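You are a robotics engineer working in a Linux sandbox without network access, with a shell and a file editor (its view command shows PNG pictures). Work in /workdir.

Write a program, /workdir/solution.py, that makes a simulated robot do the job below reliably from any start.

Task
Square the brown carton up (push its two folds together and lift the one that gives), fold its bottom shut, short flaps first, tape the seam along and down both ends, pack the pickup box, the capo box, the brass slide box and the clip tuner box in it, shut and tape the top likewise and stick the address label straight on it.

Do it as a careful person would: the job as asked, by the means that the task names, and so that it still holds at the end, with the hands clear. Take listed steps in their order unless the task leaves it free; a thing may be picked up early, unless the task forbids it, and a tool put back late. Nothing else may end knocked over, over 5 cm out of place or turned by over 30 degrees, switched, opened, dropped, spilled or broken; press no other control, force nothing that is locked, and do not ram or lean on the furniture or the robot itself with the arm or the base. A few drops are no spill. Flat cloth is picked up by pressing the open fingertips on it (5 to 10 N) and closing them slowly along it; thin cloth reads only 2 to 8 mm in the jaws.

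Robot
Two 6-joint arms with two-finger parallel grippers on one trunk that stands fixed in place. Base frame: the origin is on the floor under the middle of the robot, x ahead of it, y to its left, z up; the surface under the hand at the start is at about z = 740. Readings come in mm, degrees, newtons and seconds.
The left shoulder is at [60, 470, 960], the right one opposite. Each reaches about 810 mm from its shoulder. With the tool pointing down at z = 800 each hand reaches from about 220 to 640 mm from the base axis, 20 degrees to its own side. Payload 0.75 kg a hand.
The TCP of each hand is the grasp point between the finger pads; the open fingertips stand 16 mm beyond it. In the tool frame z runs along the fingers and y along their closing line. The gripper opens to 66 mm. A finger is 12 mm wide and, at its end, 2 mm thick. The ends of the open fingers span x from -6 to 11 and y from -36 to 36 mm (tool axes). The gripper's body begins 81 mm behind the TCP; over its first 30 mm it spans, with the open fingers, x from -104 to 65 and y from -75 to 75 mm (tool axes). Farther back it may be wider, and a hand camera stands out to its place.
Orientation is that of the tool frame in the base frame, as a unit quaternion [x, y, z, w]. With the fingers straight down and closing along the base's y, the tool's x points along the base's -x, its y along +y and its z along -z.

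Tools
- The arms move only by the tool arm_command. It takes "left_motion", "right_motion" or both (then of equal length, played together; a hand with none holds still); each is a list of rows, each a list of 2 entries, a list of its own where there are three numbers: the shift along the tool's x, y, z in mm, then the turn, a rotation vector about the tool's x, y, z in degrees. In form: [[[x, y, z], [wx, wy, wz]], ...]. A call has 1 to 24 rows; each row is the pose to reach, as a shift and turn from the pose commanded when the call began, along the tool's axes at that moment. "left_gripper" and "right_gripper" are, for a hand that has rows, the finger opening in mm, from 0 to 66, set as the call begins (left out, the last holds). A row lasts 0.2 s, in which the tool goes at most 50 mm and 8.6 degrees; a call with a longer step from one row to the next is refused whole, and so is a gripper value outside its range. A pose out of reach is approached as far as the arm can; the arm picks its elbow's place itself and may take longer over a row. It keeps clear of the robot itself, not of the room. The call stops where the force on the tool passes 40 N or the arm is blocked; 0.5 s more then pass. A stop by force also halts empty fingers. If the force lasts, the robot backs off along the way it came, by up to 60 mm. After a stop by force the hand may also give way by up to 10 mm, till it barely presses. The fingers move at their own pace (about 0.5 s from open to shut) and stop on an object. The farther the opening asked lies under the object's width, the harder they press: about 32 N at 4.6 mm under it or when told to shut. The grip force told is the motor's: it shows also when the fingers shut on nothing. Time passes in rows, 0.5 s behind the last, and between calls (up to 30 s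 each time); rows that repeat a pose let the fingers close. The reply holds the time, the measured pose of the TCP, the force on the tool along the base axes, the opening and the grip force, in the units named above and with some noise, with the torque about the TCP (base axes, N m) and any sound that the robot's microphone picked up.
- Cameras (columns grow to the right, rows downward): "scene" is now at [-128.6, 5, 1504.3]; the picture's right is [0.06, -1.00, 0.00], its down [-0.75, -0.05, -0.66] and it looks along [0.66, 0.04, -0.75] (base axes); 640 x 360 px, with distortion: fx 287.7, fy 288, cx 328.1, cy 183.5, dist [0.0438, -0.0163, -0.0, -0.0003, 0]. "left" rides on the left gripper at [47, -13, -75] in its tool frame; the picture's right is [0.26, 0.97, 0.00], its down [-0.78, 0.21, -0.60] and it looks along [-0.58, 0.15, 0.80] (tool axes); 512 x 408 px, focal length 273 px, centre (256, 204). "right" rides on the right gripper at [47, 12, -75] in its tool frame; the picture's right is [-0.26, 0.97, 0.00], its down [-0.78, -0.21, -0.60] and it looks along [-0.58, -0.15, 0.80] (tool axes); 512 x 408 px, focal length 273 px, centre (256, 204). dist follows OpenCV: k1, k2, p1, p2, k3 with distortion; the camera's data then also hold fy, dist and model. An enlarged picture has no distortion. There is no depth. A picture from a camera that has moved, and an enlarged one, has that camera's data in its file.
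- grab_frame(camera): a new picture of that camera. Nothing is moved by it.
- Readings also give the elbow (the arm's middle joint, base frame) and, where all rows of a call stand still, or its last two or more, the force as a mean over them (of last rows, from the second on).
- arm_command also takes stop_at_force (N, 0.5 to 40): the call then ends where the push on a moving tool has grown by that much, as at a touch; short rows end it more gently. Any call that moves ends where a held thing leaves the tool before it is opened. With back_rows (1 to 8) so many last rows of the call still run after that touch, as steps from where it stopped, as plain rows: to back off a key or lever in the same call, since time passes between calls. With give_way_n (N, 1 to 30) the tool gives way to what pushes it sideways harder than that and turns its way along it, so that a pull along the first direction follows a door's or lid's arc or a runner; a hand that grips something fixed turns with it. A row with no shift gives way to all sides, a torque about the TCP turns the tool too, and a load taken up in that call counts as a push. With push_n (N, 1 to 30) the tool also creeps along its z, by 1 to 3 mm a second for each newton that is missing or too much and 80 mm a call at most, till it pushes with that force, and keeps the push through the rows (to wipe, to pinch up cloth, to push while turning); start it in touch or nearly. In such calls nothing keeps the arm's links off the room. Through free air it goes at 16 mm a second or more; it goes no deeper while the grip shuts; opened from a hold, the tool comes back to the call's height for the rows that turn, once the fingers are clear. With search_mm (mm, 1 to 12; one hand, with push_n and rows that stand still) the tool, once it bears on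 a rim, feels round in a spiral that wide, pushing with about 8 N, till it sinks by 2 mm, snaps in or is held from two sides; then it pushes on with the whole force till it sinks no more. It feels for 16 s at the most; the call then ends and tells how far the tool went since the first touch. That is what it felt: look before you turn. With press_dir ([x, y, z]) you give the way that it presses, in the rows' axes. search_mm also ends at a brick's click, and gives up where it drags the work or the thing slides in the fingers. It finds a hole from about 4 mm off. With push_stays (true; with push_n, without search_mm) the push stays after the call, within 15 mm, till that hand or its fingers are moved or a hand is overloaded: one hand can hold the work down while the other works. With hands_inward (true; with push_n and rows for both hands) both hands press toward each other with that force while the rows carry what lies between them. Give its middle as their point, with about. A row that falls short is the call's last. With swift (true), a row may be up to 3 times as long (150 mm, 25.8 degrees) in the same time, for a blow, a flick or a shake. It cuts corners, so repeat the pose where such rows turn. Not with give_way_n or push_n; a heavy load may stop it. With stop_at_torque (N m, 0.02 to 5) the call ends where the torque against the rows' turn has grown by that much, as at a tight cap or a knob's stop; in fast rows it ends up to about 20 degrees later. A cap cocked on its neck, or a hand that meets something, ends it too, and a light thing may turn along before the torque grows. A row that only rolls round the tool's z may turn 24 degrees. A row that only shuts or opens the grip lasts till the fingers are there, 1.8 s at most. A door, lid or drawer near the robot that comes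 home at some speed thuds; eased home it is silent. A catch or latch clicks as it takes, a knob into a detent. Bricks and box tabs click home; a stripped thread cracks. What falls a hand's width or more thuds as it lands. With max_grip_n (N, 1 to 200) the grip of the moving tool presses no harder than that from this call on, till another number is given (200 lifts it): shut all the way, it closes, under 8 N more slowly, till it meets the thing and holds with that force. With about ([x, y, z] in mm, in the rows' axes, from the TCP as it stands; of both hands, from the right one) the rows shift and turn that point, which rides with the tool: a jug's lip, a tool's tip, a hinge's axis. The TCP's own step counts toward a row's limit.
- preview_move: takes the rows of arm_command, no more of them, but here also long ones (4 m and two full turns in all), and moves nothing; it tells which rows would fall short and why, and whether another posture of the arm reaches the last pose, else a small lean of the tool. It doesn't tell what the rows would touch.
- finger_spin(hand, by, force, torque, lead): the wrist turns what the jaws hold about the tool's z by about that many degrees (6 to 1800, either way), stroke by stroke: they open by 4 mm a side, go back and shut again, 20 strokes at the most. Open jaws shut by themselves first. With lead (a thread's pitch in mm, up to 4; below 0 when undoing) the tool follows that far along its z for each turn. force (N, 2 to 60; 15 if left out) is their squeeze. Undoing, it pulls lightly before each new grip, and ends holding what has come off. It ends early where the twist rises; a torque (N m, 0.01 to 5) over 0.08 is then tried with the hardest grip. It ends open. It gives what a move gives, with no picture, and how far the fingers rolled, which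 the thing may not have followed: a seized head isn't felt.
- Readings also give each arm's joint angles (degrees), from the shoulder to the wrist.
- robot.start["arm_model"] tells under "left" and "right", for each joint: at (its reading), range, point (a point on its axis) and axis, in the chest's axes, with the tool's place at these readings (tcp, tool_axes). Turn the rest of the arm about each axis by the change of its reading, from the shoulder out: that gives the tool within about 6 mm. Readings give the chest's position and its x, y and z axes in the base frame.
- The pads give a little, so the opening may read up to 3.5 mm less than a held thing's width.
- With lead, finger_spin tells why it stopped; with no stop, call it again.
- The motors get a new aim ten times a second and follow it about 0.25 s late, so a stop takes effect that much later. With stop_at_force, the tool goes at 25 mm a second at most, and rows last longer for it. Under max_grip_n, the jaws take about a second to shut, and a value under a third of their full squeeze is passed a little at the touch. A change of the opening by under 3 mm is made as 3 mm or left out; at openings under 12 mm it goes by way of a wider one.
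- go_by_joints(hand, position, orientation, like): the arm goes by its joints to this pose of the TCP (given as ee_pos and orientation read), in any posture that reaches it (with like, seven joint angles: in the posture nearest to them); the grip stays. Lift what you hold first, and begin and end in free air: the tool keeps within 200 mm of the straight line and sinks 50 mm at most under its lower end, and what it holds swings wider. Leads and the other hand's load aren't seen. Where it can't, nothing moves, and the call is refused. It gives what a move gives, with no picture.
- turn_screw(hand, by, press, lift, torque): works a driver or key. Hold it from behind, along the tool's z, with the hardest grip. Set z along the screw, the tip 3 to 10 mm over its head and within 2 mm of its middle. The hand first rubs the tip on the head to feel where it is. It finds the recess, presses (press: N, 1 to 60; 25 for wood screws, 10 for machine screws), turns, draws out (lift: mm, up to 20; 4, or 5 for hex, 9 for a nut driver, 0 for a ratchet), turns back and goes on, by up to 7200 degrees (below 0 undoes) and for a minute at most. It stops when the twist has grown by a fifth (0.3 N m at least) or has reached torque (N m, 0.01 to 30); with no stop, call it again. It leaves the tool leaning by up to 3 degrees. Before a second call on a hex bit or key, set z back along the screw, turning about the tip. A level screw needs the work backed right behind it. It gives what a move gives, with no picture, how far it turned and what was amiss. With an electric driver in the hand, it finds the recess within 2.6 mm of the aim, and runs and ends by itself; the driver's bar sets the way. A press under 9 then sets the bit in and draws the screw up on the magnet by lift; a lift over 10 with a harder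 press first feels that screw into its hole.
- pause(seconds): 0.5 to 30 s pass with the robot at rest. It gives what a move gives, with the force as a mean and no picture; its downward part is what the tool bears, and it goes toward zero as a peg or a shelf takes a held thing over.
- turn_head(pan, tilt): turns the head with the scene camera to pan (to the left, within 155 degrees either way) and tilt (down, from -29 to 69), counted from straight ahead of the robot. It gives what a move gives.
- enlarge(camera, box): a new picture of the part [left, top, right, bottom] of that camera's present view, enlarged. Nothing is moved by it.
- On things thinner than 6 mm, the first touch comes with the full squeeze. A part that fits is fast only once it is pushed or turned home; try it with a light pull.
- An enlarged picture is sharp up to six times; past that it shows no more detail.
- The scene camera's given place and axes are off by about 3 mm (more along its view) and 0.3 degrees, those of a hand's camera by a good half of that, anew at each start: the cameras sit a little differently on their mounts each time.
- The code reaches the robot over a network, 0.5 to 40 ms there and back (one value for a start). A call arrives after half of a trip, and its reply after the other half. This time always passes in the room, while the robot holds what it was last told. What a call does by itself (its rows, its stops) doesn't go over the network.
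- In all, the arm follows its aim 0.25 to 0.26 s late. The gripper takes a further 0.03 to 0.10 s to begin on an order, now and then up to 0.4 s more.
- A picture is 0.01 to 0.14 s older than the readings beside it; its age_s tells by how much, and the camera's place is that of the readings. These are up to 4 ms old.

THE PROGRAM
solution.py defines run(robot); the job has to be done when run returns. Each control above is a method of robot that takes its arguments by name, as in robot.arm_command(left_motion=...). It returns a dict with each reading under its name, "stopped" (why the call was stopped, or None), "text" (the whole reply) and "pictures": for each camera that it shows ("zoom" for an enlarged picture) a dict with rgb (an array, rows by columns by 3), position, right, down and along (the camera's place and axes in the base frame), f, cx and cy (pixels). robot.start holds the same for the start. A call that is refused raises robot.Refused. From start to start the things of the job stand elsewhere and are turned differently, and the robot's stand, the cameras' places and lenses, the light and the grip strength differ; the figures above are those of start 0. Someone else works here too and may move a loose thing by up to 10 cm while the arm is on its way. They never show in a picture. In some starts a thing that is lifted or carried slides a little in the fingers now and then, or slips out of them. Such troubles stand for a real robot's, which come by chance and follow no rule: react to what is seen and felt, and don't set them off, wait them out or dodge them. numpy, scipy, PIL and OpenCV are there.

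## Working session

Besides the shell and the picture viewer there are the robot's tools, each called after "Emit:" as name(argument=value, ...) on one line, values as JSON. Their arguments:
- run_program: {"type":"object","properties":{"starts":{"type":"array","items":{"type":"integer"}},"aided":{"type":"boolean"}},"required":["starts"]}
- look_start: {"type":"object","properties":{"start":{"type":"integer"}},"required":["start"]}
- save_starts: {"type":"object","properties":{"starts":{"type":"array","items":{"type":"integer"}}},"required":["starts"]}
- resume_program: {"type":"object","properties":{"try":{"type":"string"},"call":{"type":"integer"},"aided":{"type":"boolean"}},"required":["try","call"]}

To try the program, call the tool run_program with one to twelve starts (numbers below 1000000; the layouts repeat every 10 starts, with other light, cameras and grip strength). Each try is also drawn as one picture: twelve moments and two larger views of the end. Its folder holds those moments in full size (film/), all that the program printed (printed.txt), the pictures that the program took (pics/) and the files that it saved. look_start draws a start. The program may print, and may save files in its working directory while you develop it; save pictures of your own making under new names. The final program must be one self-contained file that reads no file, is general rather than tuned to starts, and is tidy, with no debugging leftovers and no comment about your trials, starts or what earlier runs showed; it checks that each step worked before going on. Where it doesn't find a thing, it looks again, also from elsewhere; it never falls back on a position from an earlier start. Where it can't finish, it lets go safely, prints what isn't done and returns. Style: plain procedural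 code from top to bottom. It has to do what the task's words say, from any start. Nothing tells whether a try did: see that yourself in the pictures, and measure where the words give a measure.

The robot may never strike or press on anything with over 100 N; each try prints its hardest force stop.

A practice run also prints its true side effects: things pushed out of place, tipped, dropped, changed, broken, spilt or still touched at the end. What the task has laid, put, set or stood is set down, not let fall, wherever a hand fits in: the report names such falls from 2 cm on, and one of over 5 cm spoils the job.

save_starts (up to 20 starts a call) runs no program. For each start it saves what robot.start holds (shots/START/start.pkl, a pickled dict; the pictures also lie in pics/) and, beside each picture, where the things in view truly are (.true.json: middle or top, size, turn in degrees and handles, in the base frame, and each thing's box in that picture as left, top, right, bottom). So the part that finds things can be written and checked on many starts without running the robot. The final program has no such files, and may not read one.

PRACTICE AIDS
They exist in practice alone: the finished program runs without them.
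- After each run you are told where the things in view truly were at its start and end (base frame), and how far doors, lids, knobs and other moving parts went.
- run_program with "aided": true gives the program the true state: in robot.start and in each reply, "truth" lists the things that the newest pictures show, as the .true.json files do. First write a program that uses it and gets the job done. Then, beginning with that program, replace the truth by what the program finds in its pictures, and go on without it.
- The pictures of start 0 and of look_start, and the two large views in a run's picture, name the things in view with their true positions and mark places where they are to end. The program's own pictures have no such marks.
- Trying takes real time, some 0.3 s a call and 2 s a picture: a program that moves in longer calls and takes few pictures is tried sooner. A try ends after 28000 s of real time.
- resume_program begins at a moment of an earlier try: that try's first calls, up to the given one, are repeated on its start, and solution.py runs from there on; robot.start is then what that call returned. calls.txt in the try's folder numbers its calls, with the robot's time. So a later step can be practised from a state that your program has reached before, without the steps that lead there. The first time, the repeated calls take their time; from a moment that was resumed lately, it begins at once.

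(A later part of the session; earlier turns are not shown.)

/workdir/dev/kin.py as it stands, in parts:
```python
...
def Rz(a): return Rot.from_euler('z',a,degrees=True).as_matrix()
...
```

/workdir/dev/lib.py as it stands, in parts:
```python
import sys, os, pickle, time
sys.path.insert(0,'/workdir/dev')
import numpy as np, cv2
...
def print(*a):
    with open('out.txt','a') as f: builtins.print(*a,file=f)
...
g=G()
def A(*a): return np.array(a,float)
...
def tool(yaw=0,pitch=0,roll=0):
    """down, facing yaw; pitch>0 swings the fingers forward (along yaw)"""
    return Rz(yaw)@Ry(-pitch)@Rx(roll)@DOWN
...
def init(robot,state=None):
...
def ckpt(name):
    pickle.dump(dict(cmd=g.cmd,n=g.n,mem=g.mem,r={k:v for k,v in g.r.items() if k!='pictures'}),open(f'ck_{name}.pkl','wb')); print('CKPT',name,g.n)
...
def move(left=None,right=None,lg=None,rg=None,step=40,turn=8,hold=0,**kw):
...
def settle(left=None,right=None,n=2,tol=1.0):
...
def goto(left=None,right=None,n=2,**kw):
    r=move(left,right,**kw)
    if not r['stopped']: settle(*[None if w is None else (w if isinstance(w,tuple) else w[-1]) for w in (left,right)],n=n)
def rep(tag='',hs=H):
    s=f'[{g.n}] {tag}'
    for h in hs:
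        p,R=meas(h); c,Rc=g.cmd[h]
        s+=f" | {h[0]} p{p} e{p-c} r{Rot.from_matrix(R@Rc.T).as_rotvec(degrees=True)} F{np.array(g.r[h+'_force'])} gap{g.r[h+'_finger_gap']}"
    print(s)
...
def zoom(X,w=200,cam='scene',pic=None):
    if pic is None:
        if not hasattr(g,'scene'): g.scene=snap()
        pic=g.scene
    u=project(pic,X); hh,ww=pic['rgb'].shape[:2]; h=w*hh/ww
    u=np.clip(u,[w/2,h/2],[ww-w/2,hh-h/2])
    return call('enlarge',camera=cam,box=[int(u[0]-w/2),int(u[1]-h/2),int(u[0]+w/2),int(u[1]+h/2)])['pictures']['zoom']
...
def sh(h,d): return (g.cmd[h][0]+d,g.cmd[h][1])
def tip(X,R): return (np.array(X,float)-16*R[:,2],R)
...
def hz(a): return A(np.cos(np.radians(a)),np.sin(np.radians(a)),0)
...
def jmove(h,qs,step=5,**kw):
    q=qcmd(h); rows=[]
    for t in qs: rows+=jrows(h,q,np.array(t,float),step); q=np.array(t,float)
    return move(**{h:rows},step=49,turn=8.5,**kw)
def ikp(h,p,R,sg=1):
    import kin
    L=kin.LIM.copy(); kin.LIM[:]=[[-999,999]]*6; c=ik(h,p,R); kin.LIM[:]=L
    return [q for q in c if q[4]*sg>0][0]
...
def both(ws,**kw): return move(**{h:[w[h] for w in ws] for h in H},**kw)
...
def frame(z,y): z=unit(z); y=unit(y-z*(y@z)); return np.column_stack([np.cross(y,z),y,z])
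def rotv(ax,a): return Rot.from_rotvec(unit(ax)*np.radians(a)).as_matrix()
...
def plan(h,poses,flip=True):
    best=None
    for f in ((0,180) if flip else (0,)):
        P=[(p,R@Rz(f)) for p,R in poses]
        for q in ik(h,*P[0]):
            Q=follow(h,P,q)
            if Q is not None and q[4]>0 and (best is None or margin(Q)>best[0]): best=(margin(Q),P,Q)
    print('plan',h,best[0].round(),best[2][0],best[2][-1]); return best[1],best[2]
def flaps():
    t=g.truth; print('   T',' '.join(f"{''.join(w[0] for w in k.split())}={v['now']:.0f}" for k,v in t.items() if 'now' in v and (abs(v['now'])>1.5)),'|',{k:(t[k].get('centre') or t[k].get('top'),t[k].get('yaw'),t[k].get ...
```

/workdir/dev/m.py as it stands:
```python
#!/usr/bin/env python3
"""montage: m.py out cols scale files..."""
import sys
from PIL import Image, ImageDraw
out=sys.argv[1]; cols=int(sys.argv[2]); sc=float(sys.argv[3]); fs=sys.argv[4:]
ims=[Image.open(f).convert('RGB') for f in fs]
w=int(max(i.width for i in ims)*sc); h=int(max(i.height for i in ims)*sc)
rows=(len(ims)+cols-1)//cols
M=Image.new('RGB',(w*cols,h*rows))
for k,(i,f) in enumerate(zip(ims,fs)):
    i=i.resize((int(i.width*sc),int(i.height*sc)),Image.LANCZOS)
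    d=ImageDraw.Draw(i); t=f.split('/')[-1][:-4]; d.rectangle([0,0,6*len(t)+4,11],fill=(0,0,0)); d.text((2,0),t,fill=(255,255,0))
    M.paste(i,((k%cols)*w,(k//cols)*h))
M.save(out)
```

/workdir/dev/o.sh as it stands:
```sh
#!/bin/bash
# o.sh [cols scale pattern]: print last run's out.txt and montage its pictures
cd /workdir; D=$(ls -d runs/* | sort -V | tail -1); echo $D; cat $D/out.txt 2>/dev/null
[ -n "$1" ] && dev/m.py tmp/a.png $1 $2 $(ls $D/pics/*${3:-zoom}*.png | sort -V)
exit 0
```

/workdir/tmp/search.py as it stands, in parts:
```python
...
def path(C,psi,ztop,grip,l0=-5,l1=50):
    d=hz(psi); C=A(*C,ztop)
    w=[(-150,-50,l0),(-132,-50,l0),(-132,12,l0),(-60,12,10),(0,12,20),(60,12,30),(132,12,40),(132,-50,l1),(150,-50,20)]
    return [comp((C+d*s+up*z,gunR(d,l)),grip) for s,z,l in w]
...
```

```bash
cd /workdir
cp solution.py dev/exp_standup.py; python3 -c "
import json
d=json.load(open('shots/0/pics/000_scene.true.json'))
for t in (d if isinstance(d,list) else d['things']): print({k:v for k,v in t.items() if k!='box'})
"; ls runs/029_start0 runs/029_start0/pics
```

```text
{'name': 'brown carton', 'centre': [452.0, 88.0, 742.0], 'size': [240.0, 101.0, 4.0], 'yaw': -81.0, 'tilt': 0, 'foot_top_z': [740.0, 743.0]}
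{'name': 'pickup box', 'centre': [623.0, 274.0, 758.0], 'size': [95.0, 54.0, 36.0], 'yaw': -42.0, 'tilt': 0, 'foot_top_z': [740.0, 776.0]}
{'name': 'brown carton inside', 'top': [408.0, 81.0, 828.0], 'size': [228.0, 158.0], 'yaw': -81.0}
{'name': 'capo box', 'centre': [549.0, -303.0, 753.0], 'size': [95.0, 50.0, 26.0], 'yaw': 36.0, 'tilt': 0, 'foot_top_z': [740.0, 766.0]}
{'name': 'brass slide box', 'centre': [365.0, 306.0, 757.0], 'size': [72.0, 34.0, 34.0], 'yaw': -17.0, 'tilt': 0, 'foot_top_z': [740.0, 774.0]}
{'name': 'clip tuner box', 'centre': [388.0, -270.0, 755.0], 'size': [68.0, 52.0, 30.0], 'yaw': 7.0, 'tilt': 0, 'foot_top_z': [740.0, 770.0]}
{'name': 'address label', 'centre': [459.0, 448.0, 815.0], 'size': [76.0, 114.0, 0.0], 'yaw': -105.0, 'tilt': 0, 'foot_top_z': [814.0, 816.0]}
{'name': 'brown carton back bottom flap', 'centre': [385.0, -94.0, 752.0], 'handles': [[356.0, -138.0, 752.0]], 'moves': 'turns', 'axis': [0.15, -0.99, 0.0], 'pivot': [427.0, -88.0, 752.0], 'now': 0.0, 'shut_open': [90.0, 0.0]}
{'name': 'brown carton left bottom flap', 'centre': [358.0, 109.0, 749.0], 'handles': [[328.0, 77.0, 750.0]], 'moves': 'turns', 'axis': [0.15, -0.99, 0.03], 'pivot': [401.0, 116.0, 749.0], 'now': 0.0, 'shut_open': [90.0, 0.0]}
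{'name': 'brown carton front bottom flap', 'centre': [359.0, 74.0, 742.0], 'handles': [[319.0, 107.0, 742.0]], 'moves': 'turns', 'axis': [-0.15, 0.99, 0.0], 'pivot': [402.0, 80.0, 742.0], 'now': 0.0, 'shut_open': [90.0, 0.0]}
{'name': 'brown carton left wall', 'centre': [447.0, 123.0, 749.0], 'moves': 'turns', 'axis': [-0.99, -0.15, 0.0], 'pivot': [459.0, 39.0, 750.0], 'now': 2.0, 'shut_open': [90.0, 0.0]}
{'name': 'brown carton back wall', 'centre': [477.0, -80.0, 752.0], 'moves': 'turns', 'axis': [-0.99, -0.15, 0.0], 'pivot': [495.0, -199.0, 750.0], 'now': 178.0, 'shut_open': [90.0, 0.0]}
{'name': 'label feeder', 'centre': [484.0, 441.0, 777.0], 'size': [120.0, 118.0, 75.0], 'yaw': -105.0, 'tilt': 0, 'foot_top_z': [740.0, 815.0]}
{'name': 'brown carton left top flap', 'centre': [536.0, 136.0, 749.0], 'handles': [[570.0, 141.0, 749.0]], 'moves': 'turns', 'axis': [-0.15, 0.99, -0.03], 'pivot': [493.0, 130.0, 749.0], 'now': 0.0, 'shut_open': [90.0, 0.0]}
{'name': 'brown carton front top flap', 'centre': [545.0, 102.0, 742.0], 'handles': [[579.0, 107.0, 742.0]], 'moves': 'turns', 'axis': [0.15, -0.99, 0.0], 'pivot': [502.0, 95.0, 742.0], 'now': 0.0, 'shut_open': [90.0, 0.0]}
{'name': 'brown carton back top flap', 'centre': [570.0, -66.0, 752.0], 'handles': [[605.0, -61.0, 752.0]], 'moves': 'turns', 'axis': [-0.15, 0.99, 0.0], 'pivot': [528.0, -72.0, 752.0], 'now': 0.0, 'shut_open': [90.0, 0.0]}
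runs/029_start0:
calls.txt
ck_held.pkl
ck_stand.pkl
film
film.png
log.pkl
out.txt
pics
printed.txt
solution.py

runs/029_start0/pics:
082_zoom.json
082_zoom.png
090_scene.json
090_scene.png
091_zoom.json
091_zoom.png
096_zoom.json
096_zoom.png
099_zoom.json
099_zoom.png
102_zoom.json
102_zoom.png
104_zoom.json
104_zoom.png
106_zoom.json
106_zoom.png
109_zoom.json
109_zoom.png
112_zoom.json
112_zoom.png
```

View /workdir/start0/pics/000_scene.png

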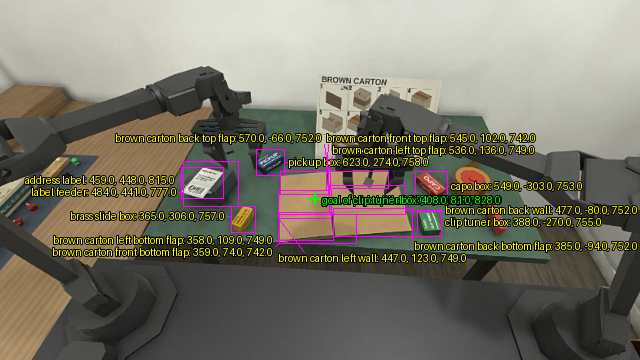

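```bash
cd /workdir; ls runs/002_start0/pics runs/003_start0/pics tmp; cat runs/002_start0/solution.py | head -40; cat runs/029_start0/out.txt
```

```text
runs/002_start0/pics:
000_left.json
000_left.png
000_right.json
000_right.png
000_scene.json
000_scene.png
003_scene.json
003_scene.png
004_zoom.json
004_zoom.png
005_zoom.json
005_zoom.png
006_zoom.json
006_zoom.png
007_zoom.json
007_zoom.png
008_zoom.json
008_zoom.png
009_zoom.json
009_zoom.png
010_zoom.json
010_zoom.png
011_zoom.json
011_zoom.png

runs/003_start0/pics:
000_left.json
000_left.png
000_right.json
000_right.png
000_scene.json
000_scene.png
003_right.json
003_right.png
005_right.json
005_right.png
008_right.json
008_right.png
010_right.json
010_right.png
012_right.json
012_right.png
015_right.json
015_right.png
017_right.json
017_right.png

tmp:
a.png
all.png
b.png
s2.py
s3.py
search.py
st.npz
t.py
import numpy as np, os, sys
from scipy.spatial.transform import Rotation as Rot
def run(robot):
    print(os.getcwd(), os.listdir('.'), __file__)
    print([m for m in dir(robot) if not m.startswith('_')])
    r = robot.go_by_joints(hand='right', position=[300,-450,1100], orientation=[0,1,0,0]); print(r['text'])
    r = robot.go_by_joints(hand='left', position=[300,450,1100], orientation=[0,1,0,0]); print(r['text'])
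    r = robot.grab_frame(camera='scene'); print(r['text'])
    print(r.get('truth'))
    for box in ([315,70,445,170],[315,70,380,125],[370,70,445,125],[315,105,380,165],[370,105,445,165],[440,150,530,245],[170,150,250,215],[270,160,420,250]):
        r = robot.enlarge(camera='scene', box=box); print(r['text'], r['pictures']['zoom']['rgb'].shape)
plan left 12.0 [  85.5   43.5   94.3 -111.9   71.3   51.5] [ 51.6  16.7  80.3 -10.7  44.1  16.7]
[70] before | l p[277.  -62.6 911.8] e[ 6.9 -0.1 -8.7] r[ 1.8 -0.5  0.4] F[0.8 4.4 1.8] gap60.5
   T bw=91 lw=89 rw=89 | {'brown carton': ([452.0, -81.0, 742.0], -74.0, 0)} []
[76] pinch | l p[340.2 -88.5 917. ] e[ 7.7 -0.6 -9.3] r[ 1.2 -0.4  0.3] F[0.8 1.2 0.2] gap2.5
   T bw=93 lw=87 rw=87 | {'brown carton': ([452.0, -81.0, 742.0], -74.0, 0)} []
[78]  | l p[ 351.5  -73.7 1021.9] e[  2.3  -0.4 -22.2] r[2.2 0.4 0.1] F[-0.3 -0.2 -4.2] gap2.5
   T bbf=-5 bw=93 lw=87 rw=87 | {'brown carton': ([340.0, -102.0, 819.0], -75.0, 35), 'inside': ([353.0, -99.0, 915.0], -75.0, None)} []
[80]  | l p[507.8 -21.6 989.6] e[ 1.1  0.4 -9.4] r[ 1.1  0.5 -0.1] F[-13.1  10.   -3.7] gap2.5
   T bbf=-2 bw=94 lw=86 rw=86 | {'brown carton': ([351.0, -91.0, 888.0], -75.0, 88), 'inside': ([433.0, -69.0, 936.0], -75.0, None)} []
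[82]  | l p[471.2  10.9 980.9] e[  4.4  -1.8 -18.1] r[ 1.4  0.7 -0.1] F[ 6.9 -7.6 -2.1] gap2.5
   T bw=95 lw=85 rw=85 | {'brown carton': ([376.0, -131.0, 881.0], -41.0, 90), 'inside': ([433.0, -67.0, 926.0], -41.0, None)} []
[84]  | l p[470.3  11.5 978.8] e[ 3.5 -1.2 -8.2] r[ 0.9  0.3 -0.1] F[ 6.4 -7.4  2.9] gap2.5
   T bw=96 lw=84 rw=84 | {'brown carton': ([374.0, -130.0, 879.0], -41.0, 90), 'inside': ([432.0, -65.0, 924.0], -41.0, None)} []
CKPT held 85
   T bw=97 lw=83 rw=83 | {'brown carton': ([373.0, -128.0, 876.0], -41.0, 90), 'inside': ([430.0, -63.0, 921.0], -41.0, None)} []
   T lw=83 rw=83 bw=97 | {'brown carton': ([373.0, -128.0, 876.0], -41.0, 90), 'inside': ([430.0, -63.0, 921.0], -41.0, None)} []
CKPT stand 90
```

View /workdir/runs/029_start0/pics/112_zoom.png

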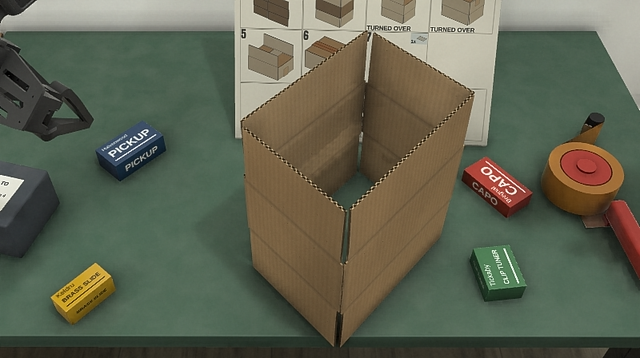

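```bash
cd /workdir; dev/m.py tmp/a.png 2 1 runs/002_start0/pics/00[5678]_zoom.png
```

```text
(no output)
```

View /workdir/tmp/a.png

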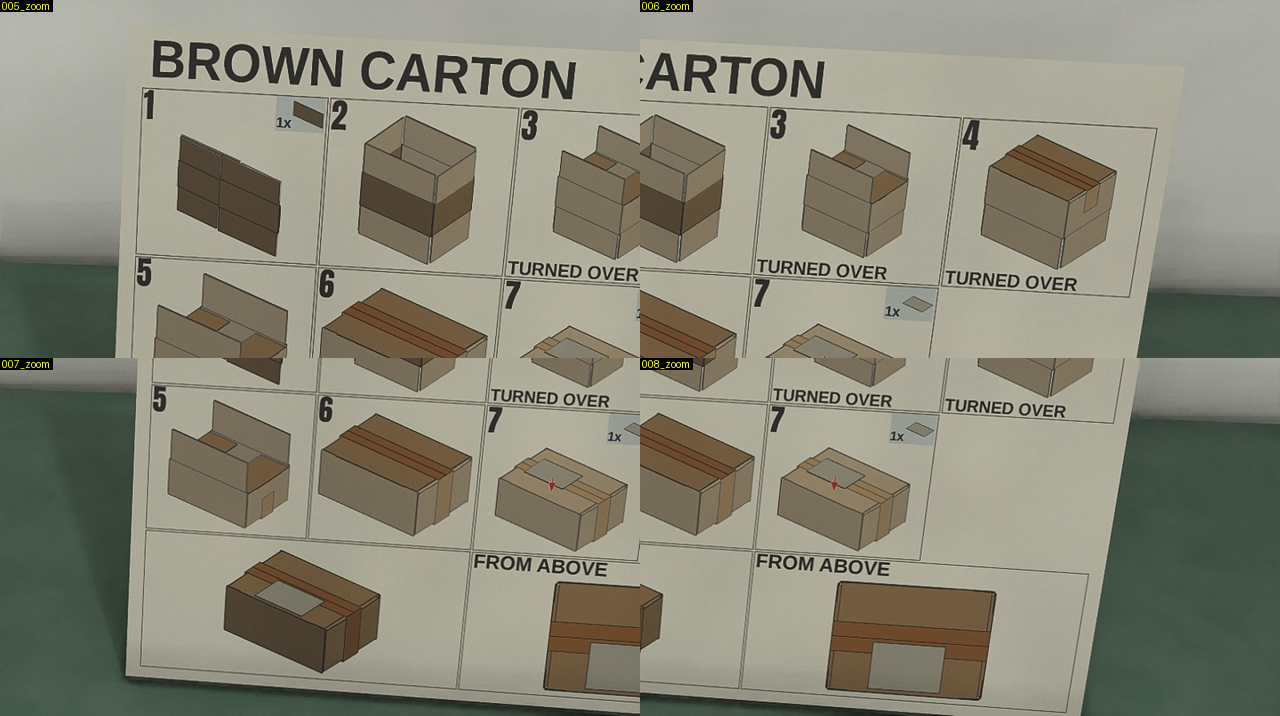

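```bash
cd /workdir; cat runs/029_start0/calls.txt | tail -25 | cut -c1-100; cat >> dev/lib.py <<'E'
def T(name): return g.truth[name]
def box(side='bottom'):
    """centre at long hinge level, u (front wall axis), v from visible truth"""
    t=g.truth; c=t['brown carton']; u=hz(c['yaw'])
    I=A(*t['inside']['top']); return I,u,np.cross(up,u)
E
cat > solution.py <<'E'
import sys; sys.path.insert(0,'/workdir/dev')
from lib import *
def look(): zoom(A(450,-30,920),240); flaps()
def run(robot):
    init(robot,('029_start0',80))
    C1=A(420,-50,740); yaw=-74; yaw1=-72; sl=np.radians(40)
    p,R=g.cmd['left']
    u=hz(yaw); v=np.cross(up,u)
    def hand(dz=12,back=0):
        u=hz(yaw1); v=np.cross(up,u)
        Q=rotv(u,-90); z=Q@(v*np.cos(sl)+u*np.sin(sl))
        return (C1-87*v+Q@(-247*v+174*up-25*u)+up*dz-z*back,Rz(yaw1-yaw)@R)
    move(left=hand(),step=15); move(left=hand(0),step=5,hold=1); move(lg=50,hold=3); move(left=hand(0,70),step=15); move(left=sh('left',A(-60,200,30))); look()
    ckpt('stand')
    I,u,v=box(); print({k:(t.get('pivot'),t.get('now')) for k,t in g.truth.items() if 'bottom' in k})
    I[2]=922
    def pose(h,a,rho=50,out=0):
        s=1 if h=='left' else -1; d=s*u; a=np.radians(a)
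        X=I-d*118+rho*(up*np.cos(a)+d*np.sin(a))+(out+3)*(up*np.sin(a)-d*np.cos(a))
        return tip(X,tool(np.degrees(np.arctan2(d[1],d[0])),20))
    for h in H:
        P,Q=plan(h,[pose(h,0,50,40)]+[pose(h,a) for a in range(0,136,15)],flip=False)
        jmove(h,[ikp(h,P[0][0]+A(0,0,90),P[0][1]),Q[0]],**{h[0]+'g':0})
    goto(**{h:pose(h,0,50,25) for h in H}); rep('before'); look(); ckpt('ready')
    for a0,a1 in ((0,30),(30,60),(60,90)):
        both([{h:pose(h,a) for h in H} for a in range(a0,a1+1,10)],step=8,hold=2); rep(str(a1)); look()
    both([{h:pose(h,90,50,o) for h in H} for o in (70,)],step=8,hold=2); rep('off'); look()
    both([{h:pose(h,a) for h in H} for a in range(50,121,10)],step=8,hold=2); rep('120'); look()
    both([{h:pose(h,a) for h in H} for a in range(120,141,10)],step=8,hold=2); rep('140'); look()
    both([{h:pose(h,90,50,o) for h in H} for o in (0,70,)],step=8,hold=2); rep('off'); look(); ckpt('short')
E
```

```text
66 76.2 s arm_command
67 78.8 s arm_command
68 79.5 s arm_command
69 80.2 s arm_command
70 81.0 s arm_command
71 81.0 s grab_frame
72 81.0 s enlarge
73 82.6 s arm_command
74 83.3 s arm_command
75 84.1 s arm_command
76 86.0 s arm_command
77 86.0 s enlarge
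78 89.4 s arm_command
79 89.4 s enlarge
80 93.2 s arm_command
81 93.2 s enlarge
82 95.6 s arm_command
83 95.7 s enlarge
84 96.6 s arm_command
85 96.6 s enlarge
86 99.0 s arm_command
87 99.1 s enlarge
88 100.6 s arm_command
89 102.3 s arm_command
90 102.4 s enlarge
```

Emit:
resume_program(try="029_start0", call=80, aided=true)

```text
start 0: the program ran to its end; ended at 132 s after 27 calls; force stops 0; side effects: parcel back bottom is still touched; parcel front bottom is still touched; picture: runs/030_start0/film.png
truly, at the start (base frame, mm): brown carton middle [452.0, 88.0, 742.0], turned -81.0 degrees; pickup box middle [623.0, 274.0, 758.0], turned -42.0 degrees; brown carton inside top [408.0, 81.0, 828.0], turned -81.0 degrees; capo box middle [549.0, -303.0, 753.0], turned 36.0 degrees; brass slide box middle [365.0, 306.0, 757.0], turned -17.0 degrees; clip tuner box middle [388.0, -270.0, 755.0], turned 7.0 degrees; address label middle [459.0, 448.0, 815.0], turned -105.0 degrees; brown carton back bottom flap middle [385.0, -94.0, 752.0], turned to 0.0 degrees (shut 90.0, open 0.0); brown carton left bottom flap middle [358.0, 109.0, 749.0], turned to 0.0 degrees (shut 90.0, open 0.0); brown carton front bottom flap middle [359.0, 74.0, 742.0], turned to 0.0 degrees (shut 90.0, open 0.0); brown carton left wall middle [447.0, 123.0, 749.0], turned to 2.0 degrees (shut 90.0, open 0.0); brown carton back wall middle [477.0, -80.0, 752.0], turned to 178.0 degrees (shut 90.0, open 0.0); label feeder middle [484.0, 441.0, 777.0], turned -105.0 degrees; brown carton left top flap middle [536.0, 136.0, 749.0], turned to 0.0 degrees (shut 90.0, open 0.0); brown carton front top flap middle [545.0, 102.0, 742.0], turned to 0.0 degrees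 (shut 90.0, open 0.0); brown carton back top flap middle [570.0, -66.0, 752.0], turned to 0.0 degrees (shut 90.0, open 0.0)
truly, at the end (base frame, mm): brown carton middle [334.0, -131.0, 877.0], turned 8.0 degrees; pickup box middle [623.0, 274.0, 758.0], turned -42.0 degrees; brown carton inside top [321.0, -46.0, 922.0], turned 8.0 degrees; capo box middle [549.0, -303.0, 753.0], turned 36.0 degrees; brass slide box middle [353.0, 288.0, 757.0], turned -40.0 degrees; clip tuner box middle [388.0, -270.0, 755.0], turned 7.0 degrees; address label middle [459.0, 448.0, 815.0], turned -105.0 degrees; brown carton back bottom flap middle [424.0, 13.0, 974.0], turned to 1.8 degrees (shut 90.0, open 0.0); brown carton right bottom flap middle [498.0, -42.0, 972.0], turned to 0.6 degrees (shut 90.0, open 0.0); brown carton back wall middle [427.0, 14.0, 881.0], turned to 131.6 degrees (shut 90.0, open 0.0); brown carton front bottom flap middle [332.0, -131.0, 971.0], turned to 1.0 degrees (shut 90.0, open 0.0); brown carton right wall middle [501.0, -42.0, 882.0], turned to 48.4 degrees (shut 90.0, open 0.0); brown carton left bottom flap middle [259.0, -75.0, 966.0], turned to 1.1 degrees (shut 90.0, open 0.0); brown carton back top flap middle [429.0, 15.0, 787.0], turned to 0.1 degrees (shut 90.0, open 0.0); brown carton left wall middle [260.0, -75.0, 876.0], turned to 48.4 degrees (shut 90.0, open 0.0); brown carton right top flap middle [503.0, -42.0, 793.0], turned to -0.0 degrees (shut 90.0, open 0.0)
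truly, parts that move: brown carton back bottom flap turns from 90 (shut) to 0 (open) degrees: 0 at the start, -4.8 to 1.8 on the way, 1.8 at the end; brown carton left bottom flap turns from 90 (shut) to 0 (open) degrees: 0 at the start, 0 to 4.2 on the way, 1.1 at the end; brown carton front bottom flap turns from 90 (shut) to 0 (open) degrees: 0 at the start, -1.9 to 1.2 on the way, 1 at the end; brown carton left wall turns from 90 (shut) to 0 (open) degrees: 2 at the start, 2 to 89.5 on the way, 48.4 at the end; brown carton back wall turns from 90 (shut) to 0 (open) degrees: 178 at the start, 90.5 to 178 on the way, 131.6 at the end; brown carton left top flap turns from 90 (shut) to 0 (open) degrees: 0 at the start, 0 to 0 on the way, 0 at the end; brown carton front top flap turns from 90 (shut) to 0 (open) degrees: 0 at the start, 0 to 1.2 on the way, 1.2 at the end; brown carton back top flap turns from 90 (shut) to 0 (open) degrees: 0 at the start, -0.7 to 0.1 on the way, 0.1 at the end
```

```bash
cd /workdir; dev/o.sh 3 0.66 | cut -c1-260
```

```text
runs/030_start0
   T lw=86 rw=86 bw=94 | {'brown carton': ([342.0, -79.0, 876.0], -73.0, 90), 'inside': ([425.0, -53.0, 921.0], -73.0, None)} []
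CKPT stand 87
{'left bottom flap': ([391.0, 57.0, 923.0], 1.2), 'right bottom flap': ([463.0, -176.0, 923.0], -1.1), 'back bottom flap': ([512.0, -40.0, 927.0], -0.6), 'front bottom flap': ([342.0, -79.0, 927.0], 1.1)}
plan left 38.0 [ 45.2  13.3  88.9  10.6  60.4 -31.6] [ 49.6  31.5  76.5   9.7  53.9 -27.9]
plan right 39.0 [ 23.9  23.9  72.8  20.1  81.3 -85.8] [ 33.3  31.   77.4  20.9  67.2 -81.1]
[92] before | l p[381.6  91.3 985. ] e[ 2.8  2.7 -7.2] r[0.9 0.6 0.4] F[-3.5  3.7 -3. ] gap0.0 | r p[ 467.4 -197.   985.2] e[-2.9 -3.8  3.7] r[ 0.6 -0.2 -0.4] F[-6.9 -4.6 -1.5] gap0.0
   T rw=86 lw=86 bw=94 | {'brown carton': ([342.0, -79.0, 876.0], -73.0, 90), 'inside': ([425.0, -53.0, 921.0], -73.0, None)} []
CKPT ready 93
[94] 30 | l p[400.1  47.6 975.1] e[ 4.7  3.9 -6.7] r[1.  0.4 0.3] F[-7.3  9.6 -2.1] gap0.0 | r p[ 457.5 -158.2  985. ] e[ 2.9 -8.5  3.2] r[ 0.2 -0.3 -0.5] F[-7.7 -7.2 -2. ] gap0.0
   T rbf=5 lbf=4 rw=53 lw=53 bw=127 | {'brown carton': ([323.0, -68.0, 876.0], -46.0, 90), 'inside': ([385.0, -8.0, 921.0], -46.0, None)} []
[96] 60 | l p[406.3  29.  959.6] e[ 5.2  3.9 -5. ] r[1.1 0.5 0.3] F[-8.1 10.8 -0.4] gap0.0 | r p[ 456.5 -140.   972.5] e[ 7.6 -8.9  7.9] r[ 0.6 -0.9 -0.7] F[-0.7 -4.6  1.8] gap0.0
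   T rbf=4 lbf=4 bbf=-2 rw=36 fbf=-2 lw=36 bw=144 | {'brown carton': ([324.0, -54.0, 876.0], -37.0, 90), 'inside': ([376.0, 16.0, 921.0], -37.0, None)} []
[98] 90 | l p[411.   20.  938.4] e[ 7.5  2.7 -1.6] r[0.7 0.  0.4] F[-0.1  2.   3.1] gap0.0 | r p[ 452.9 -128.7  948.1] e[ 6.4 -5.4  8.1] r[ 0.6 -1.  -0.9] F[ 1.8 -1.4  3.4] gap0.0
   T rbf=3 rw=29 lbf=2 bw=151 lw=29 | {'brown carton': ([328.0, -53.0, 876.0], -29.0, 90), 'inside': ([369.0, 23.0, 921.0], -29.0, None)} []
[100] off | l p[407.8  18.9 991.8] e[  4.3   1.6 -18.2] r[2.  1.2 0.1] F[-0.6  1.2 -4.8] gap0.0 | r p[ 447.2 -128.3  999.1] e[  0.7  -5.  -10.9] r[-0.6  0.9 -0.2] F[ 0.1 -0.9 -4.9] gap0.0
   T bw=142 rw=38 lw=38 | {'brown carton': ([329.0, -85.0, 876.0], -15.0, 90), 'inside': ([352.0, -1.0, 921.0], -15.0, None)} []
[102] 120 | l p[406.   21.5 913.3] e[ 4.  -0.7 -1.3] r[0.4 0.1 0.2] F[ 2.2 -2.4  3.1] gap0.0 | r p[ 451.7 -126.7  923.5] e[3.7 1.5 8.9] r[ 0.7 -1.  -0.2] F[1.8 0.9 4.3] gap0.0
   T bw=139 rw=41 lw=41 | {'brown carton': ([326.0, -103.0, 876.0], -6.0, 90), 'inside': ([335.0, -16.0, 921.0], -6.0, None)} []
[104] 140 | l p[400.7  30.7 890. ] e[  1.7  -1.4 -10.7] r[1.1 0.5 0. ] F[ 5.4 -7.7  0.5] gap0.0 | r p[ 453.4 -128.8  921. ] e[ 2.4  9.3 20.3] r[ 2.4 -2.   0.1] F[ 5.3  4.6 14.4] gap0.0
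   T bw=134 rw=46 lw=46 | {'brown carton': ([326.0, -105.0, 877.0], -5.0, 89), 'inside': ([335.0, -20.0, 922.0], -5.0, None)} []
[106] off | l p[407.7  19.4 990.7] e[  4.2   2.1 -19.3] r[2.  1.2 0. ] F[-1.2  1.4 -4.6] gap0.0 | r p[ 446.1 -128.3  999.1] e[ -0.4  -5.  -10.9] r[-0.5  0.9 -0.1] F[-0.5 -2.1 -3.9] gap0.0
   T bbf=2 bw=132 rw=48 lw=48 | {'brown carton': ([334.0, -131.0, 877.0], 8.0, 90), 'inside': ([321.0, -46.0, 922.0], 8.0, None)} []
CKPT short 107
```

View /workdir/tmp/a.png

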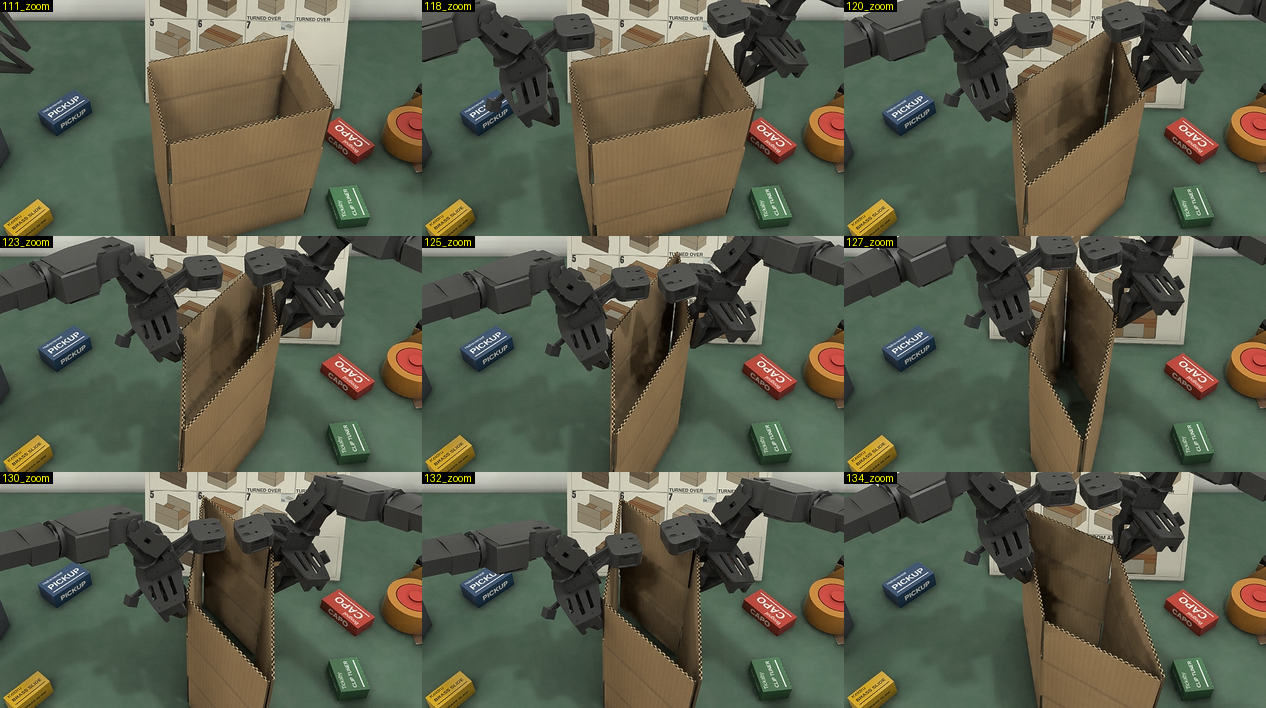

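```bash
cd /workdir; cat > solution.py <<'E'
import sys; sys.path.insert(0,'/workdir/dev')
from lib import *
def look(): zoom(A(450,-30,920),240); flaps()
def run(robot):
    init(robot,'/workdir/runs/030_start0/ck_ready.pkl')
    I=A(427,-59.5,923); u=hz(-73)
    def pose(h,a,rho=60,out=0):
        s=1 if h=='left' else -1; d=s*u; a=np.radians(a)
        X=I-d*120+rho*(up*np.cos(a)+d*np.sin(a))+(out+3)*(up*np.sin(a)-d*np.cos(a))
        return tip(X,tool(np.degrees(np.arctan2(d[1],d[0])),25))
    goto(**{h:pose(h,0,60,25) for h in H},lg=66,rg=66); rep('before'); look()
    for a0,a1 in ((0,10),(10,20),(20,40),(40,60),(60,90)):
        both([{h:pose(h,a) for h in H} for a in range(a0,a1+1,10)],step=8,hold=2); rep(str(a1)); look()
    both([{h:pose(h,90,60,o) for h in H} for o in (70,)],step=8,hold=2); rep('off'); look(); ckpt('short')
E
```

```text
(no output)
```

Emit:
resume_program(try="030_start0", call=93, aided=true)

```text
start 0: the program ran to its end; ended at 126 s after 17 calls; force stops 0; side effects: parcel back bottom is still touched; parcel front bottom is still touched; parcel left bottom is still touched; parcel right bottom is still touched; picture: runs/031_start0/film.png
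truly, at the start (base frame, mm): brown carton middle [452.0, 88.0, 742.0], turned -81.0 degrees; pickup box middle [623.0, 274.0, 758.0], turned -42.0 degrees; brown carton inside top [408.0, 81.0, 828.0], turned -81.0 degrees; capo box middle [549.0, -303.0, 753.0], turned 36.0 degrees; brass slide box middle [365.0, 306.0, 757.0], turned -17.0 degrees; clip tuner box middle [388.0, -270.0, 755.0], turned 7.0 degrees; address label middle [459.0, 448.0, 815.0], turned -105.0 degrees; brown carton back bottom flap middle [385.0, -94.0, 752.0], turned to 0.0 degrees (shut 90.0, open 0.0); brown carton left bottom flap middle [358.0, 109.0, 749.0], turned to 0.0 degrees (shut 90.0, open 0.0); brown carton front bottom flap middle [359.0, 74.0, 742.0], turned to 0.0 degrees (shut 90.0, open 0.0); brown carton left wall middle [447.0, 123.0, 749.0], turned to 2.0 degrees (shut 90.0, open 0.0); brown carton back wall middle [477.0, -80.0, 752.0], turned to 178.0 degrees (shut 90.0, open 0.0); label feeder middle [484.0, 441.0, 777.0], turned -105.0 degrees; brown carton left top flap middle [536.0, 136.0, 749.0], turned to 0.0 degrees (shut 90.0, open 0.0); brown carton front top flap middle [545.0, 102.0, 742.0], turned to 0.0 degrees (shut 90.0, open 0.0); brown carton back top flap middle [570.0, -66.0, 752.0], turned to 0.0 degrees (shut 90.0, open 0.0)
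truly, at the end (base frame, mm): brown carton middle [363.0, -113.0, 916.0], turned 2.0 degrees; pickup box middle [623.0, 274.0, 758.0], turned -42.0 degrees; brown carton inside top [359.0, -25.0, 959.0], turned 2.0 degrees; capo box middle [549.0, -303.0, 753.0], turned 36.0 degrees; brass slide box middle [353.0, 288.0, 757.0], turned -40.0 degrees; clip tuner box middle [388.0, -270.0, 755.0], turned 7.0 degrees; address label middle [459.0, 448.0, 815.0], turned -105.0 degrees; brown carton back bottom flap middle [496.0, -5.0, 1014.0], turned to -1.1 degrees (shut 90.0, open 0.0); brown carton front bottom flap middle [360.0, -111.0, 1010.0], turned to -0.6 degrees (shut 90.0, open 0.0); brown carton back wall middle [500.0, -8.0, 920.0], turned to 145.4 degrees (shut 90.0, open 0.0); brown carton right bottom flap middle [548.0, -55.0, 1012.0], turned to 1.8 degrees (shut 90.0, open 0.0); brown carton left bottom flap middle [308.0, -62.0, 1003.0], turned to 1.7 degrees (shut 90.0, open 0.0); brown carton right wall middle [552.0, -58.0, 923.0], turned to 34.6 degrees (shut 90.0, open 0.0); brown carton left wall middle [310.0, -62.0, 913.0], turned to 34.6 degrees (shut 90.0, open 0.0); brown carton front top flap middle [367.0, -114.0, 823.0], turned to -0.1 degrees (shut 90.0, open 0.0); brown carton back top flap middle [503.0, -9.0, 826.0], turned to -0.2 degrees (shut 90.0, open 0.0)
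truly, parts that move: brown carton back bottom flap turns from 90 (shut) to 0 (open) degrees: 0 at the start, -2.5 to 0 on the way, -1.1 at the end; brown carton left bottom flap turns from 90 (shut) to 0 (open) degrees: 0 at the start, 0 to 6.8 on the way, 1.7 at the end; brown carton front bottom flap turns from 90 (shut) to 0 (open) degrees: 0 at the start, -0.6 to 1.2 on the way, -0.6 at the end; brown carton left wall turns from 90 (shut) to 0 (open) degrees: 2 at the start, 2 to 86.4 on the way, 34.6 at the end; brown carton back wall turns from 90 (shut) to 0 (open) degrees: 178 at the start, 93.6 to 178 on the way, 145.4 at the end; brown carton left top flap turns from 90 (shut) to 0 (open) degrees: 0 at the start, 0 to 0 on the way, 0 at the end; brown carton front top flap turns from 90 (shut) to 0 (open) degrees: 0 at the start, -0.2 to 1.3 on the way, -0.1 at the end; brown carton back top flap turns from 90 (shut) to 0 (open) degrees: 0 at the start, -0.2 to 0 on the way, -0.2 at the end
```

```bash
cd /workdir; dev/o.sh 4 0.5 | cut -c1-260
```

```text
runs/031_start0
[96] before | l p[381.5  88.7 998.7] e[ 1.8 -3.3 -8.6] r[ 1.   0.2 -0.2] F[ 6.1 -7.   0.8] gap65.7 | r p[ 471.3 -207.9  997. ] e[-2.7 -0.5 -6.8] r[ 0.3  0.8 -0. ] F[-2.1 -1.5 -4.4] gap66.0
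   T rw=85 lw=85 bw=95 | {'brown carton': ([351.0, -88.0, 876.0], -70.0, 90), 'inside': ([433.0, -58.0, 921.0], -70.0, None)} []
[99] 10 | l p[396.6  60.5 990.7] e[ 4.5  5.9 -6.4] r[1.2 0.4 0.6] F[-7.2  8.9 -2.5] gap65.7 | r p[ 464.1 -185.   999. ] e[  2.2 -11.4   1.9] r[-0.1 -0.3 -0.9] F[-8.1 -7.2 -2. ] gap66.0
   T lbf=7 rbf=6 lw=83 rw=83 bw=97 | {'brown carton': ([348.0, -84.0, 876.0], -67.0, 90), 'inside': ([427.0, -50.0, 921.0], -67.0, None)} []
[101] 20 | l p[399.3  48.7 988.4] e[ 4.2  3.9 -6.5] r[1.2 0.5 0.2] F[-7.4  7.9 -2.5] gap65.7 | r p[ 460.3 -173.2  996.5] e[ 1.4 -9.4  1.6] r[-0.  -0.3 -0.5] F[-8.1 -5.9 -2.6] gap66.0
   T lbf=4 rbf=5 lw=62 rw=62 bw=118 | {'brown carton': ([357.0, -85.0, 876.0], -43.0, 90), 'inside': ([417.0, -23.0, 921.0], -43.0, None)} []
[103] 40 | l p[404.2  30.7 978.5] e[ 3.7  3.7 -6.9] r[1.2 0.5 0.1] F[-8.   8.4 -3. ] gap65.4 | r p[ 455.9 -154.5  989.8] e[ 2.4 -8.5  4.4] r[ 0.2 -0.8 -0.5] F[-2.1 -4.1  0.1] gap66.0
   T lbf=3 rbf=3 lw=45 rw=45 bw=135 | {'brown carton': ([377.0, -77.0, 876.0], -28.0, 90), 'inside': ([419.0, -1.0, 921.0], -28.0, None)} []
[105] 60 | l p[409.7  18.4 962.8] e[ 5.   4.9 -7.3] r[1.1 0.5 0.3] F[-6.2 10.  -1.3] gap65.7 | r p[ 454.4 -139.1  978.4] e[ 5.1 -6.6  8.3] r[ 0.5 -1.3 -0.5] F[ 2.5 -1.2  4.8] gap66.0
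   T lbf=2 rbf=3 lw=37 bw=143 rw=37 | {'brown carton': ([368.0, -85.0, 876.0], -16.0, 90), 'inside': ([392.0, -2.0, 921.0], -16.0, None)} []
[107] 90 | l p[412.9   5.1 939.8] e[ 5.4  0.8 -0.7] r[ 0.7 -0.2  0.2] F[-1.5  1.2  2.4] gap65.7 | r p[ 453.8 -129.6  950.6] e[ 7.3 -6.3 10.1] r[ 0.4 -1.2 -0.9] F[ 2.4 -0.2  4.4] gap66.0
   T lbf=2 rbf=2 lw=31 bw=149 rw=31 | {'brown carton': ([365.0, -97.0, 876.0], -5.0, 90), 'inside': ([372.0, -11.0, 921.0], -5.0, None)} []
[109] off | l p[410.2   5.  989.2] e[  2.7   0.7 -21.3] r[ 2.3  1.4 -0.1] F[-1.2  0.8 -4.4] gap65.7 | r p[ 449.6 -129.3  999.5] e[  3.1  -6.  -11. ] r[-0.6  0.8 -0.5] F[-0.2 -1.2 -5. ] gap66.0
   T bw=145 rbf=2 lbf=2 rw=35 lw=35 | {'brown carton': ([363.0, -113.0, 916.0], 2.0, 91), 'inside': ([359.0, -25.0, 959.0], 2.0, None)} []
CKPT short 110
```

View /workdir/tmp/a.png

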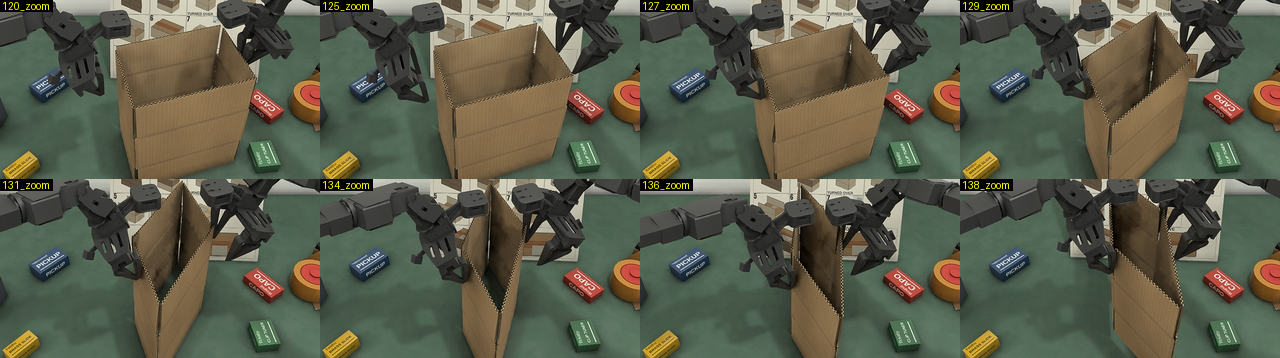

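```bash
cd /workdir
cat > solution.py <<'E'
import sys; sys.path.insert(0,'/workdir/dev')
from lib import *
def look(): zoom(A(450,-30,920),240); flaps()
def run(robot):
    init(robot,'/workdir/runs/030_start0/ck_stand.pkl')
    u=hz(-73); v=np.cross(up,u); d=-u; Hg=A(463,-176,923)+15*v
    def pose(a,t,rho=72,side=0):
        n=lambda a:up*np.cos(np.radians(a))+d*np.sin(np.radians(a))
        R=frame(-n(t)*np.cos(.35)+v*np.sin(.35),-n(t+90))
        return (Hg+rho*n(a)+side*n(t+90),R)
    P,Q=plan('right',[pose(0,0,130),pose(0,0)]+[pose(a,a) for a in range(0,46,15)],flip=False)
    jmove('right',[ikp('right',P[0][0]+A(0,0,60),P[0][1]),Q[0]],rg=50)
    goto(right=P[0]); move(right=(g.cmd['right'][0]+P[1][0]-P[0][0],g.cmd['right'][1]),step=15); settle(right=P[1]); rep('before',['right']); look()
    off=g.cmd['right'][0]-P[1][0]; o=lambda p:(p[0]+off,p[1])
    move(rg=0,hold=3); look(); ckpt('pinch')
    for a in (15,30,45):
        move(right=[o(pose(b,b)) for b in range(a-10,a+1,5)],hold=2,step=10); rep(str(a),['right']); look()
    ckpt('45')
    move(rg=66,hold=3); look()
    move(right=sh('right',up*70),step=10); look()
E
```

```text
(no output)
```

Emit:
resume_program(try="030_start0", call=87, aided=true)

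```text
start 0: the program ran to its end; ended at 124 s after 22 calls; force stops 0; side effects: none; picture: runs/032_start0/film.png
truly, at the start (base frame, mm): brown carton middle [452.0, 88.0, 742.0], turned -81.0 degrees; pickup box middle [623.0, 274.0, 758.0], turned -42.0 degrees; brown carton inside top [408.0, 81.0, 828.0], turned -81.0 degrees; capo box middle [549.0, -303.0, 753.0], turned 36.0 degrees; brass slide box middle [365.0, 306.0, 757.0], turned -17.0 degrees; clip tuner box middle [388.0, -270.0, 755.0], turned 7.0 degrees; address label middle [459.0, 448.0, 815.0], turned -105.0 degrees; brown carton back bottom flap middle [385.0, -94.0, 752.0], turned to 0.0 degrees (shut 90.0, open 0.0); brown carton left bottom flap middle [358.0, 109.0, 749.0], turned to 0.0 degrees (shut 90.0, open 0.0); brown carton front bottom flap middle [359.0, 74.0, 742.0], turned to 0.0 degrees (shut 90.0, open 0.0); brown carton left wall middle [447.0, 123.0, 749.0], turned to 2.0 degrees (shut 90.0, open 0.0); brown carton back wall middle [477.0, -80.0, 752.0], turned to 178.0 degrees (shut 90.0, open 0.0); label feeder middle [484.0, 441.0, 777.0], turned -105.0 degrees; brown carton left top flap middle [536.0, 136.0, 749.0], turned to 0.0 degrees (shut 90.0, open 0.0); brown carton front top flap middle [545.0, 102.0, 742.0], turned to 0.0 degrees (shut 90.0, open 0.0); brown carton back top flap middle [570.0, -66.0, 752.0], turned to 0.0 degrees (shut 90.0, open 0.0)
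truly, at the end (base frame, mm): brown carton middle [335.0, -65.0, 876.0], turned -67.0 degrees; pickup box middle [623.0, 274.0, 758.0], turned -42.0 degrees; brown carton inside top [414.0, -31.0, 921.0], turned -67.0 degrees; capo box middle [549.0, -303.0, 753.0], turned 36.0 degrees; brass slide box middle [353.0, 288.0, 757.0], turned -40.0 degrees; clip tuner box middle [388.0, -270.0, 755.0], turned 7.0 degrees; address label middle [459.0, 448.0, 815.0], turned -105.0 degrees; brown carton right bottom flap middle [459.0, -134.0, 964.0], turned to 19.1 degrees (shut 90.0, open 0.0); brown carton back bottom flap middle [499.0, -6.0, 970.0], turned to -0.6 degrees (shut 90.0, open 0.0); brown carton front bottom flap middle [335.0, -65.0, 970.0], turned to 1.1 degrees (shut 90.0, open 0.0); brown carton right wall middle [464.0, -148.0, 876.0], turned to 86.4 degrees (shut 90.0, open 0.0); brown carton back wall middle [498.0, -6.0, 876.0], turned to 93.6 degrees (shut 90.0, open 0.0); brown carton left bottom flap middle [369.0, 76.0, 966.0], turned to 1.3 degrees (shut 90.0, open 0.0); brown carton right top flap middle [464.0, -148.0, 787.0], turned to -0.0 degrees (shut 90.0, open 0.0); brown carton left wall middle [369.0, 76.0, 876.0], turned to 86.4 degrees (shut 90.0, open 0.0); brown carton back top flap middle [498.0, -6.0, 783.0], turned to -0.0 degrees (shut 90.0, open 0.0)
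truly, parts that move: brown carton back bottom flap turns from 90 (shut) to 0 (open) degrees: 0 at the start, -2.5 to 0 on the way, -0.6 at the end; brown carton left bottom flap turns from 90 (shut) to 0 (open) degrees: 0 at the start, 0 to 1.4 on the way, 1.3 at the end; brown carton front bottom flap turns from 90 (shut) to 0 (open) degrees: 0 at the start, 0 to 1.2 on the way, 1.1 at the end; brown carton left wall turns from 90 (shut) to 0 (open) degrees: 2 at the start, 2 to 88.8 on the way, 86.4 at the end; brown carton back wall turns from 90 (shut) to 0 (open) degrees: 178 at the start, 91.2 to 178 on the way, 93.6 at the end; brown carton left top flap turns from 90 (shut) to 0 (open) degrees: 0 at the start, 0 to 0 on the way, 0 at the end; brown carton front top flap turns from 90 (shut) to 0 (open) degrees: 0 at the start, 0 to 1.3 on the way, 1.3 at the end; brown carton back top flap turns from 90 (shut) to 0 (open) degrees: 0 at the start, -0.1 to 0 on the way, -0 at the end
```

```bash
cd /workdir; dev/o.sh 4 0.5 | cut -c1-260
```

```text
runs/032_start0
plan right 17.0 [  38.3   17.8   69.6   -7.5   73.9 -157.8] [  56.7   42.    54.9  -47.1   94.5 -147.6]
[95] before | r p[ 476.6 -171.4  995.9] e[-1.9 -2.9  5.1] r[ 0.5 -0.7 -0.6] F[-2.  -2.5  0.8] gap49.9
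   T rw=86 bw=94 lw=86 | {'brown carton': ([347.0, -90.0, 876.0], -72.0, 90), 'inside': ([430.0, -62.0, 921.0], -72.0, None)} []
   T rbf=2 rw=89 bw=91 | {'brown carton': ([341.0, -86.0, 876.0], -69.0, 90), 'inside': ([422.0, -55.0, 921.0], -69.0, None)} []
CKPT pinch 99
[100] 15 | r p[ 472.1 -154.4  991.8] e[-1.  -3.7  3.5] r[ 0.6 -0.2 -0.3] F[-7.  -7.8  0. ] gap2.5
   T rbf=14 rw=89 bw=91 lw=89 | {'brown carton': ([342.0, -85.0, 878.0], -69.0, 90), 'inside': ([422.0, -53.0, 922.0], -69.0, None)} []
[102] 30 | r p[ 468.7 -138.3  984.9] e[ 0.7 -4.3  3.7] r[ 0.9 -0.3 -0.6] F[-6.7 -9.5  0.2] gap2.5
   T rbf=28 rw=88 bw=92 lw=88 | {'brown carton': ([342.0, -82.0, 878.0], -68.0, 90), 'inside': ([422.0, -50.0, 923.0], -68.0, None)} []
[104] 45 | r p[ 465.5 -123.   973.1] e[ 1.9 -3.2  3.4] r[ 0.7 -0.5 -0.8] F[ -7.  -11.5  -0.6] gap2.5
   T rbf=43 rw=86 bw=94 lw=86 | {'brown carton': ([341.0, -79.0, 878.0], -68.0, 90), 'inside': ([421.0, -46.0, 923.0], -68.0, None)} []
CKPT 45 105
   T rbf=19 rw=86 bw=94 lw=86 | {'brown carton': ([335.0, -65.0, 876.0], -67.0, 90), 'inside': ([414.0, -31.0, 921.0], -67.0, None)} []
   T rbf=19 rw=86 bw=94 lw=86 | {'brown carton': ([335.0, -65.0, 876.0], -67.0, 90), 'inside': ([414.0, -31.0, 921.0], -67.0, None)} []
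```

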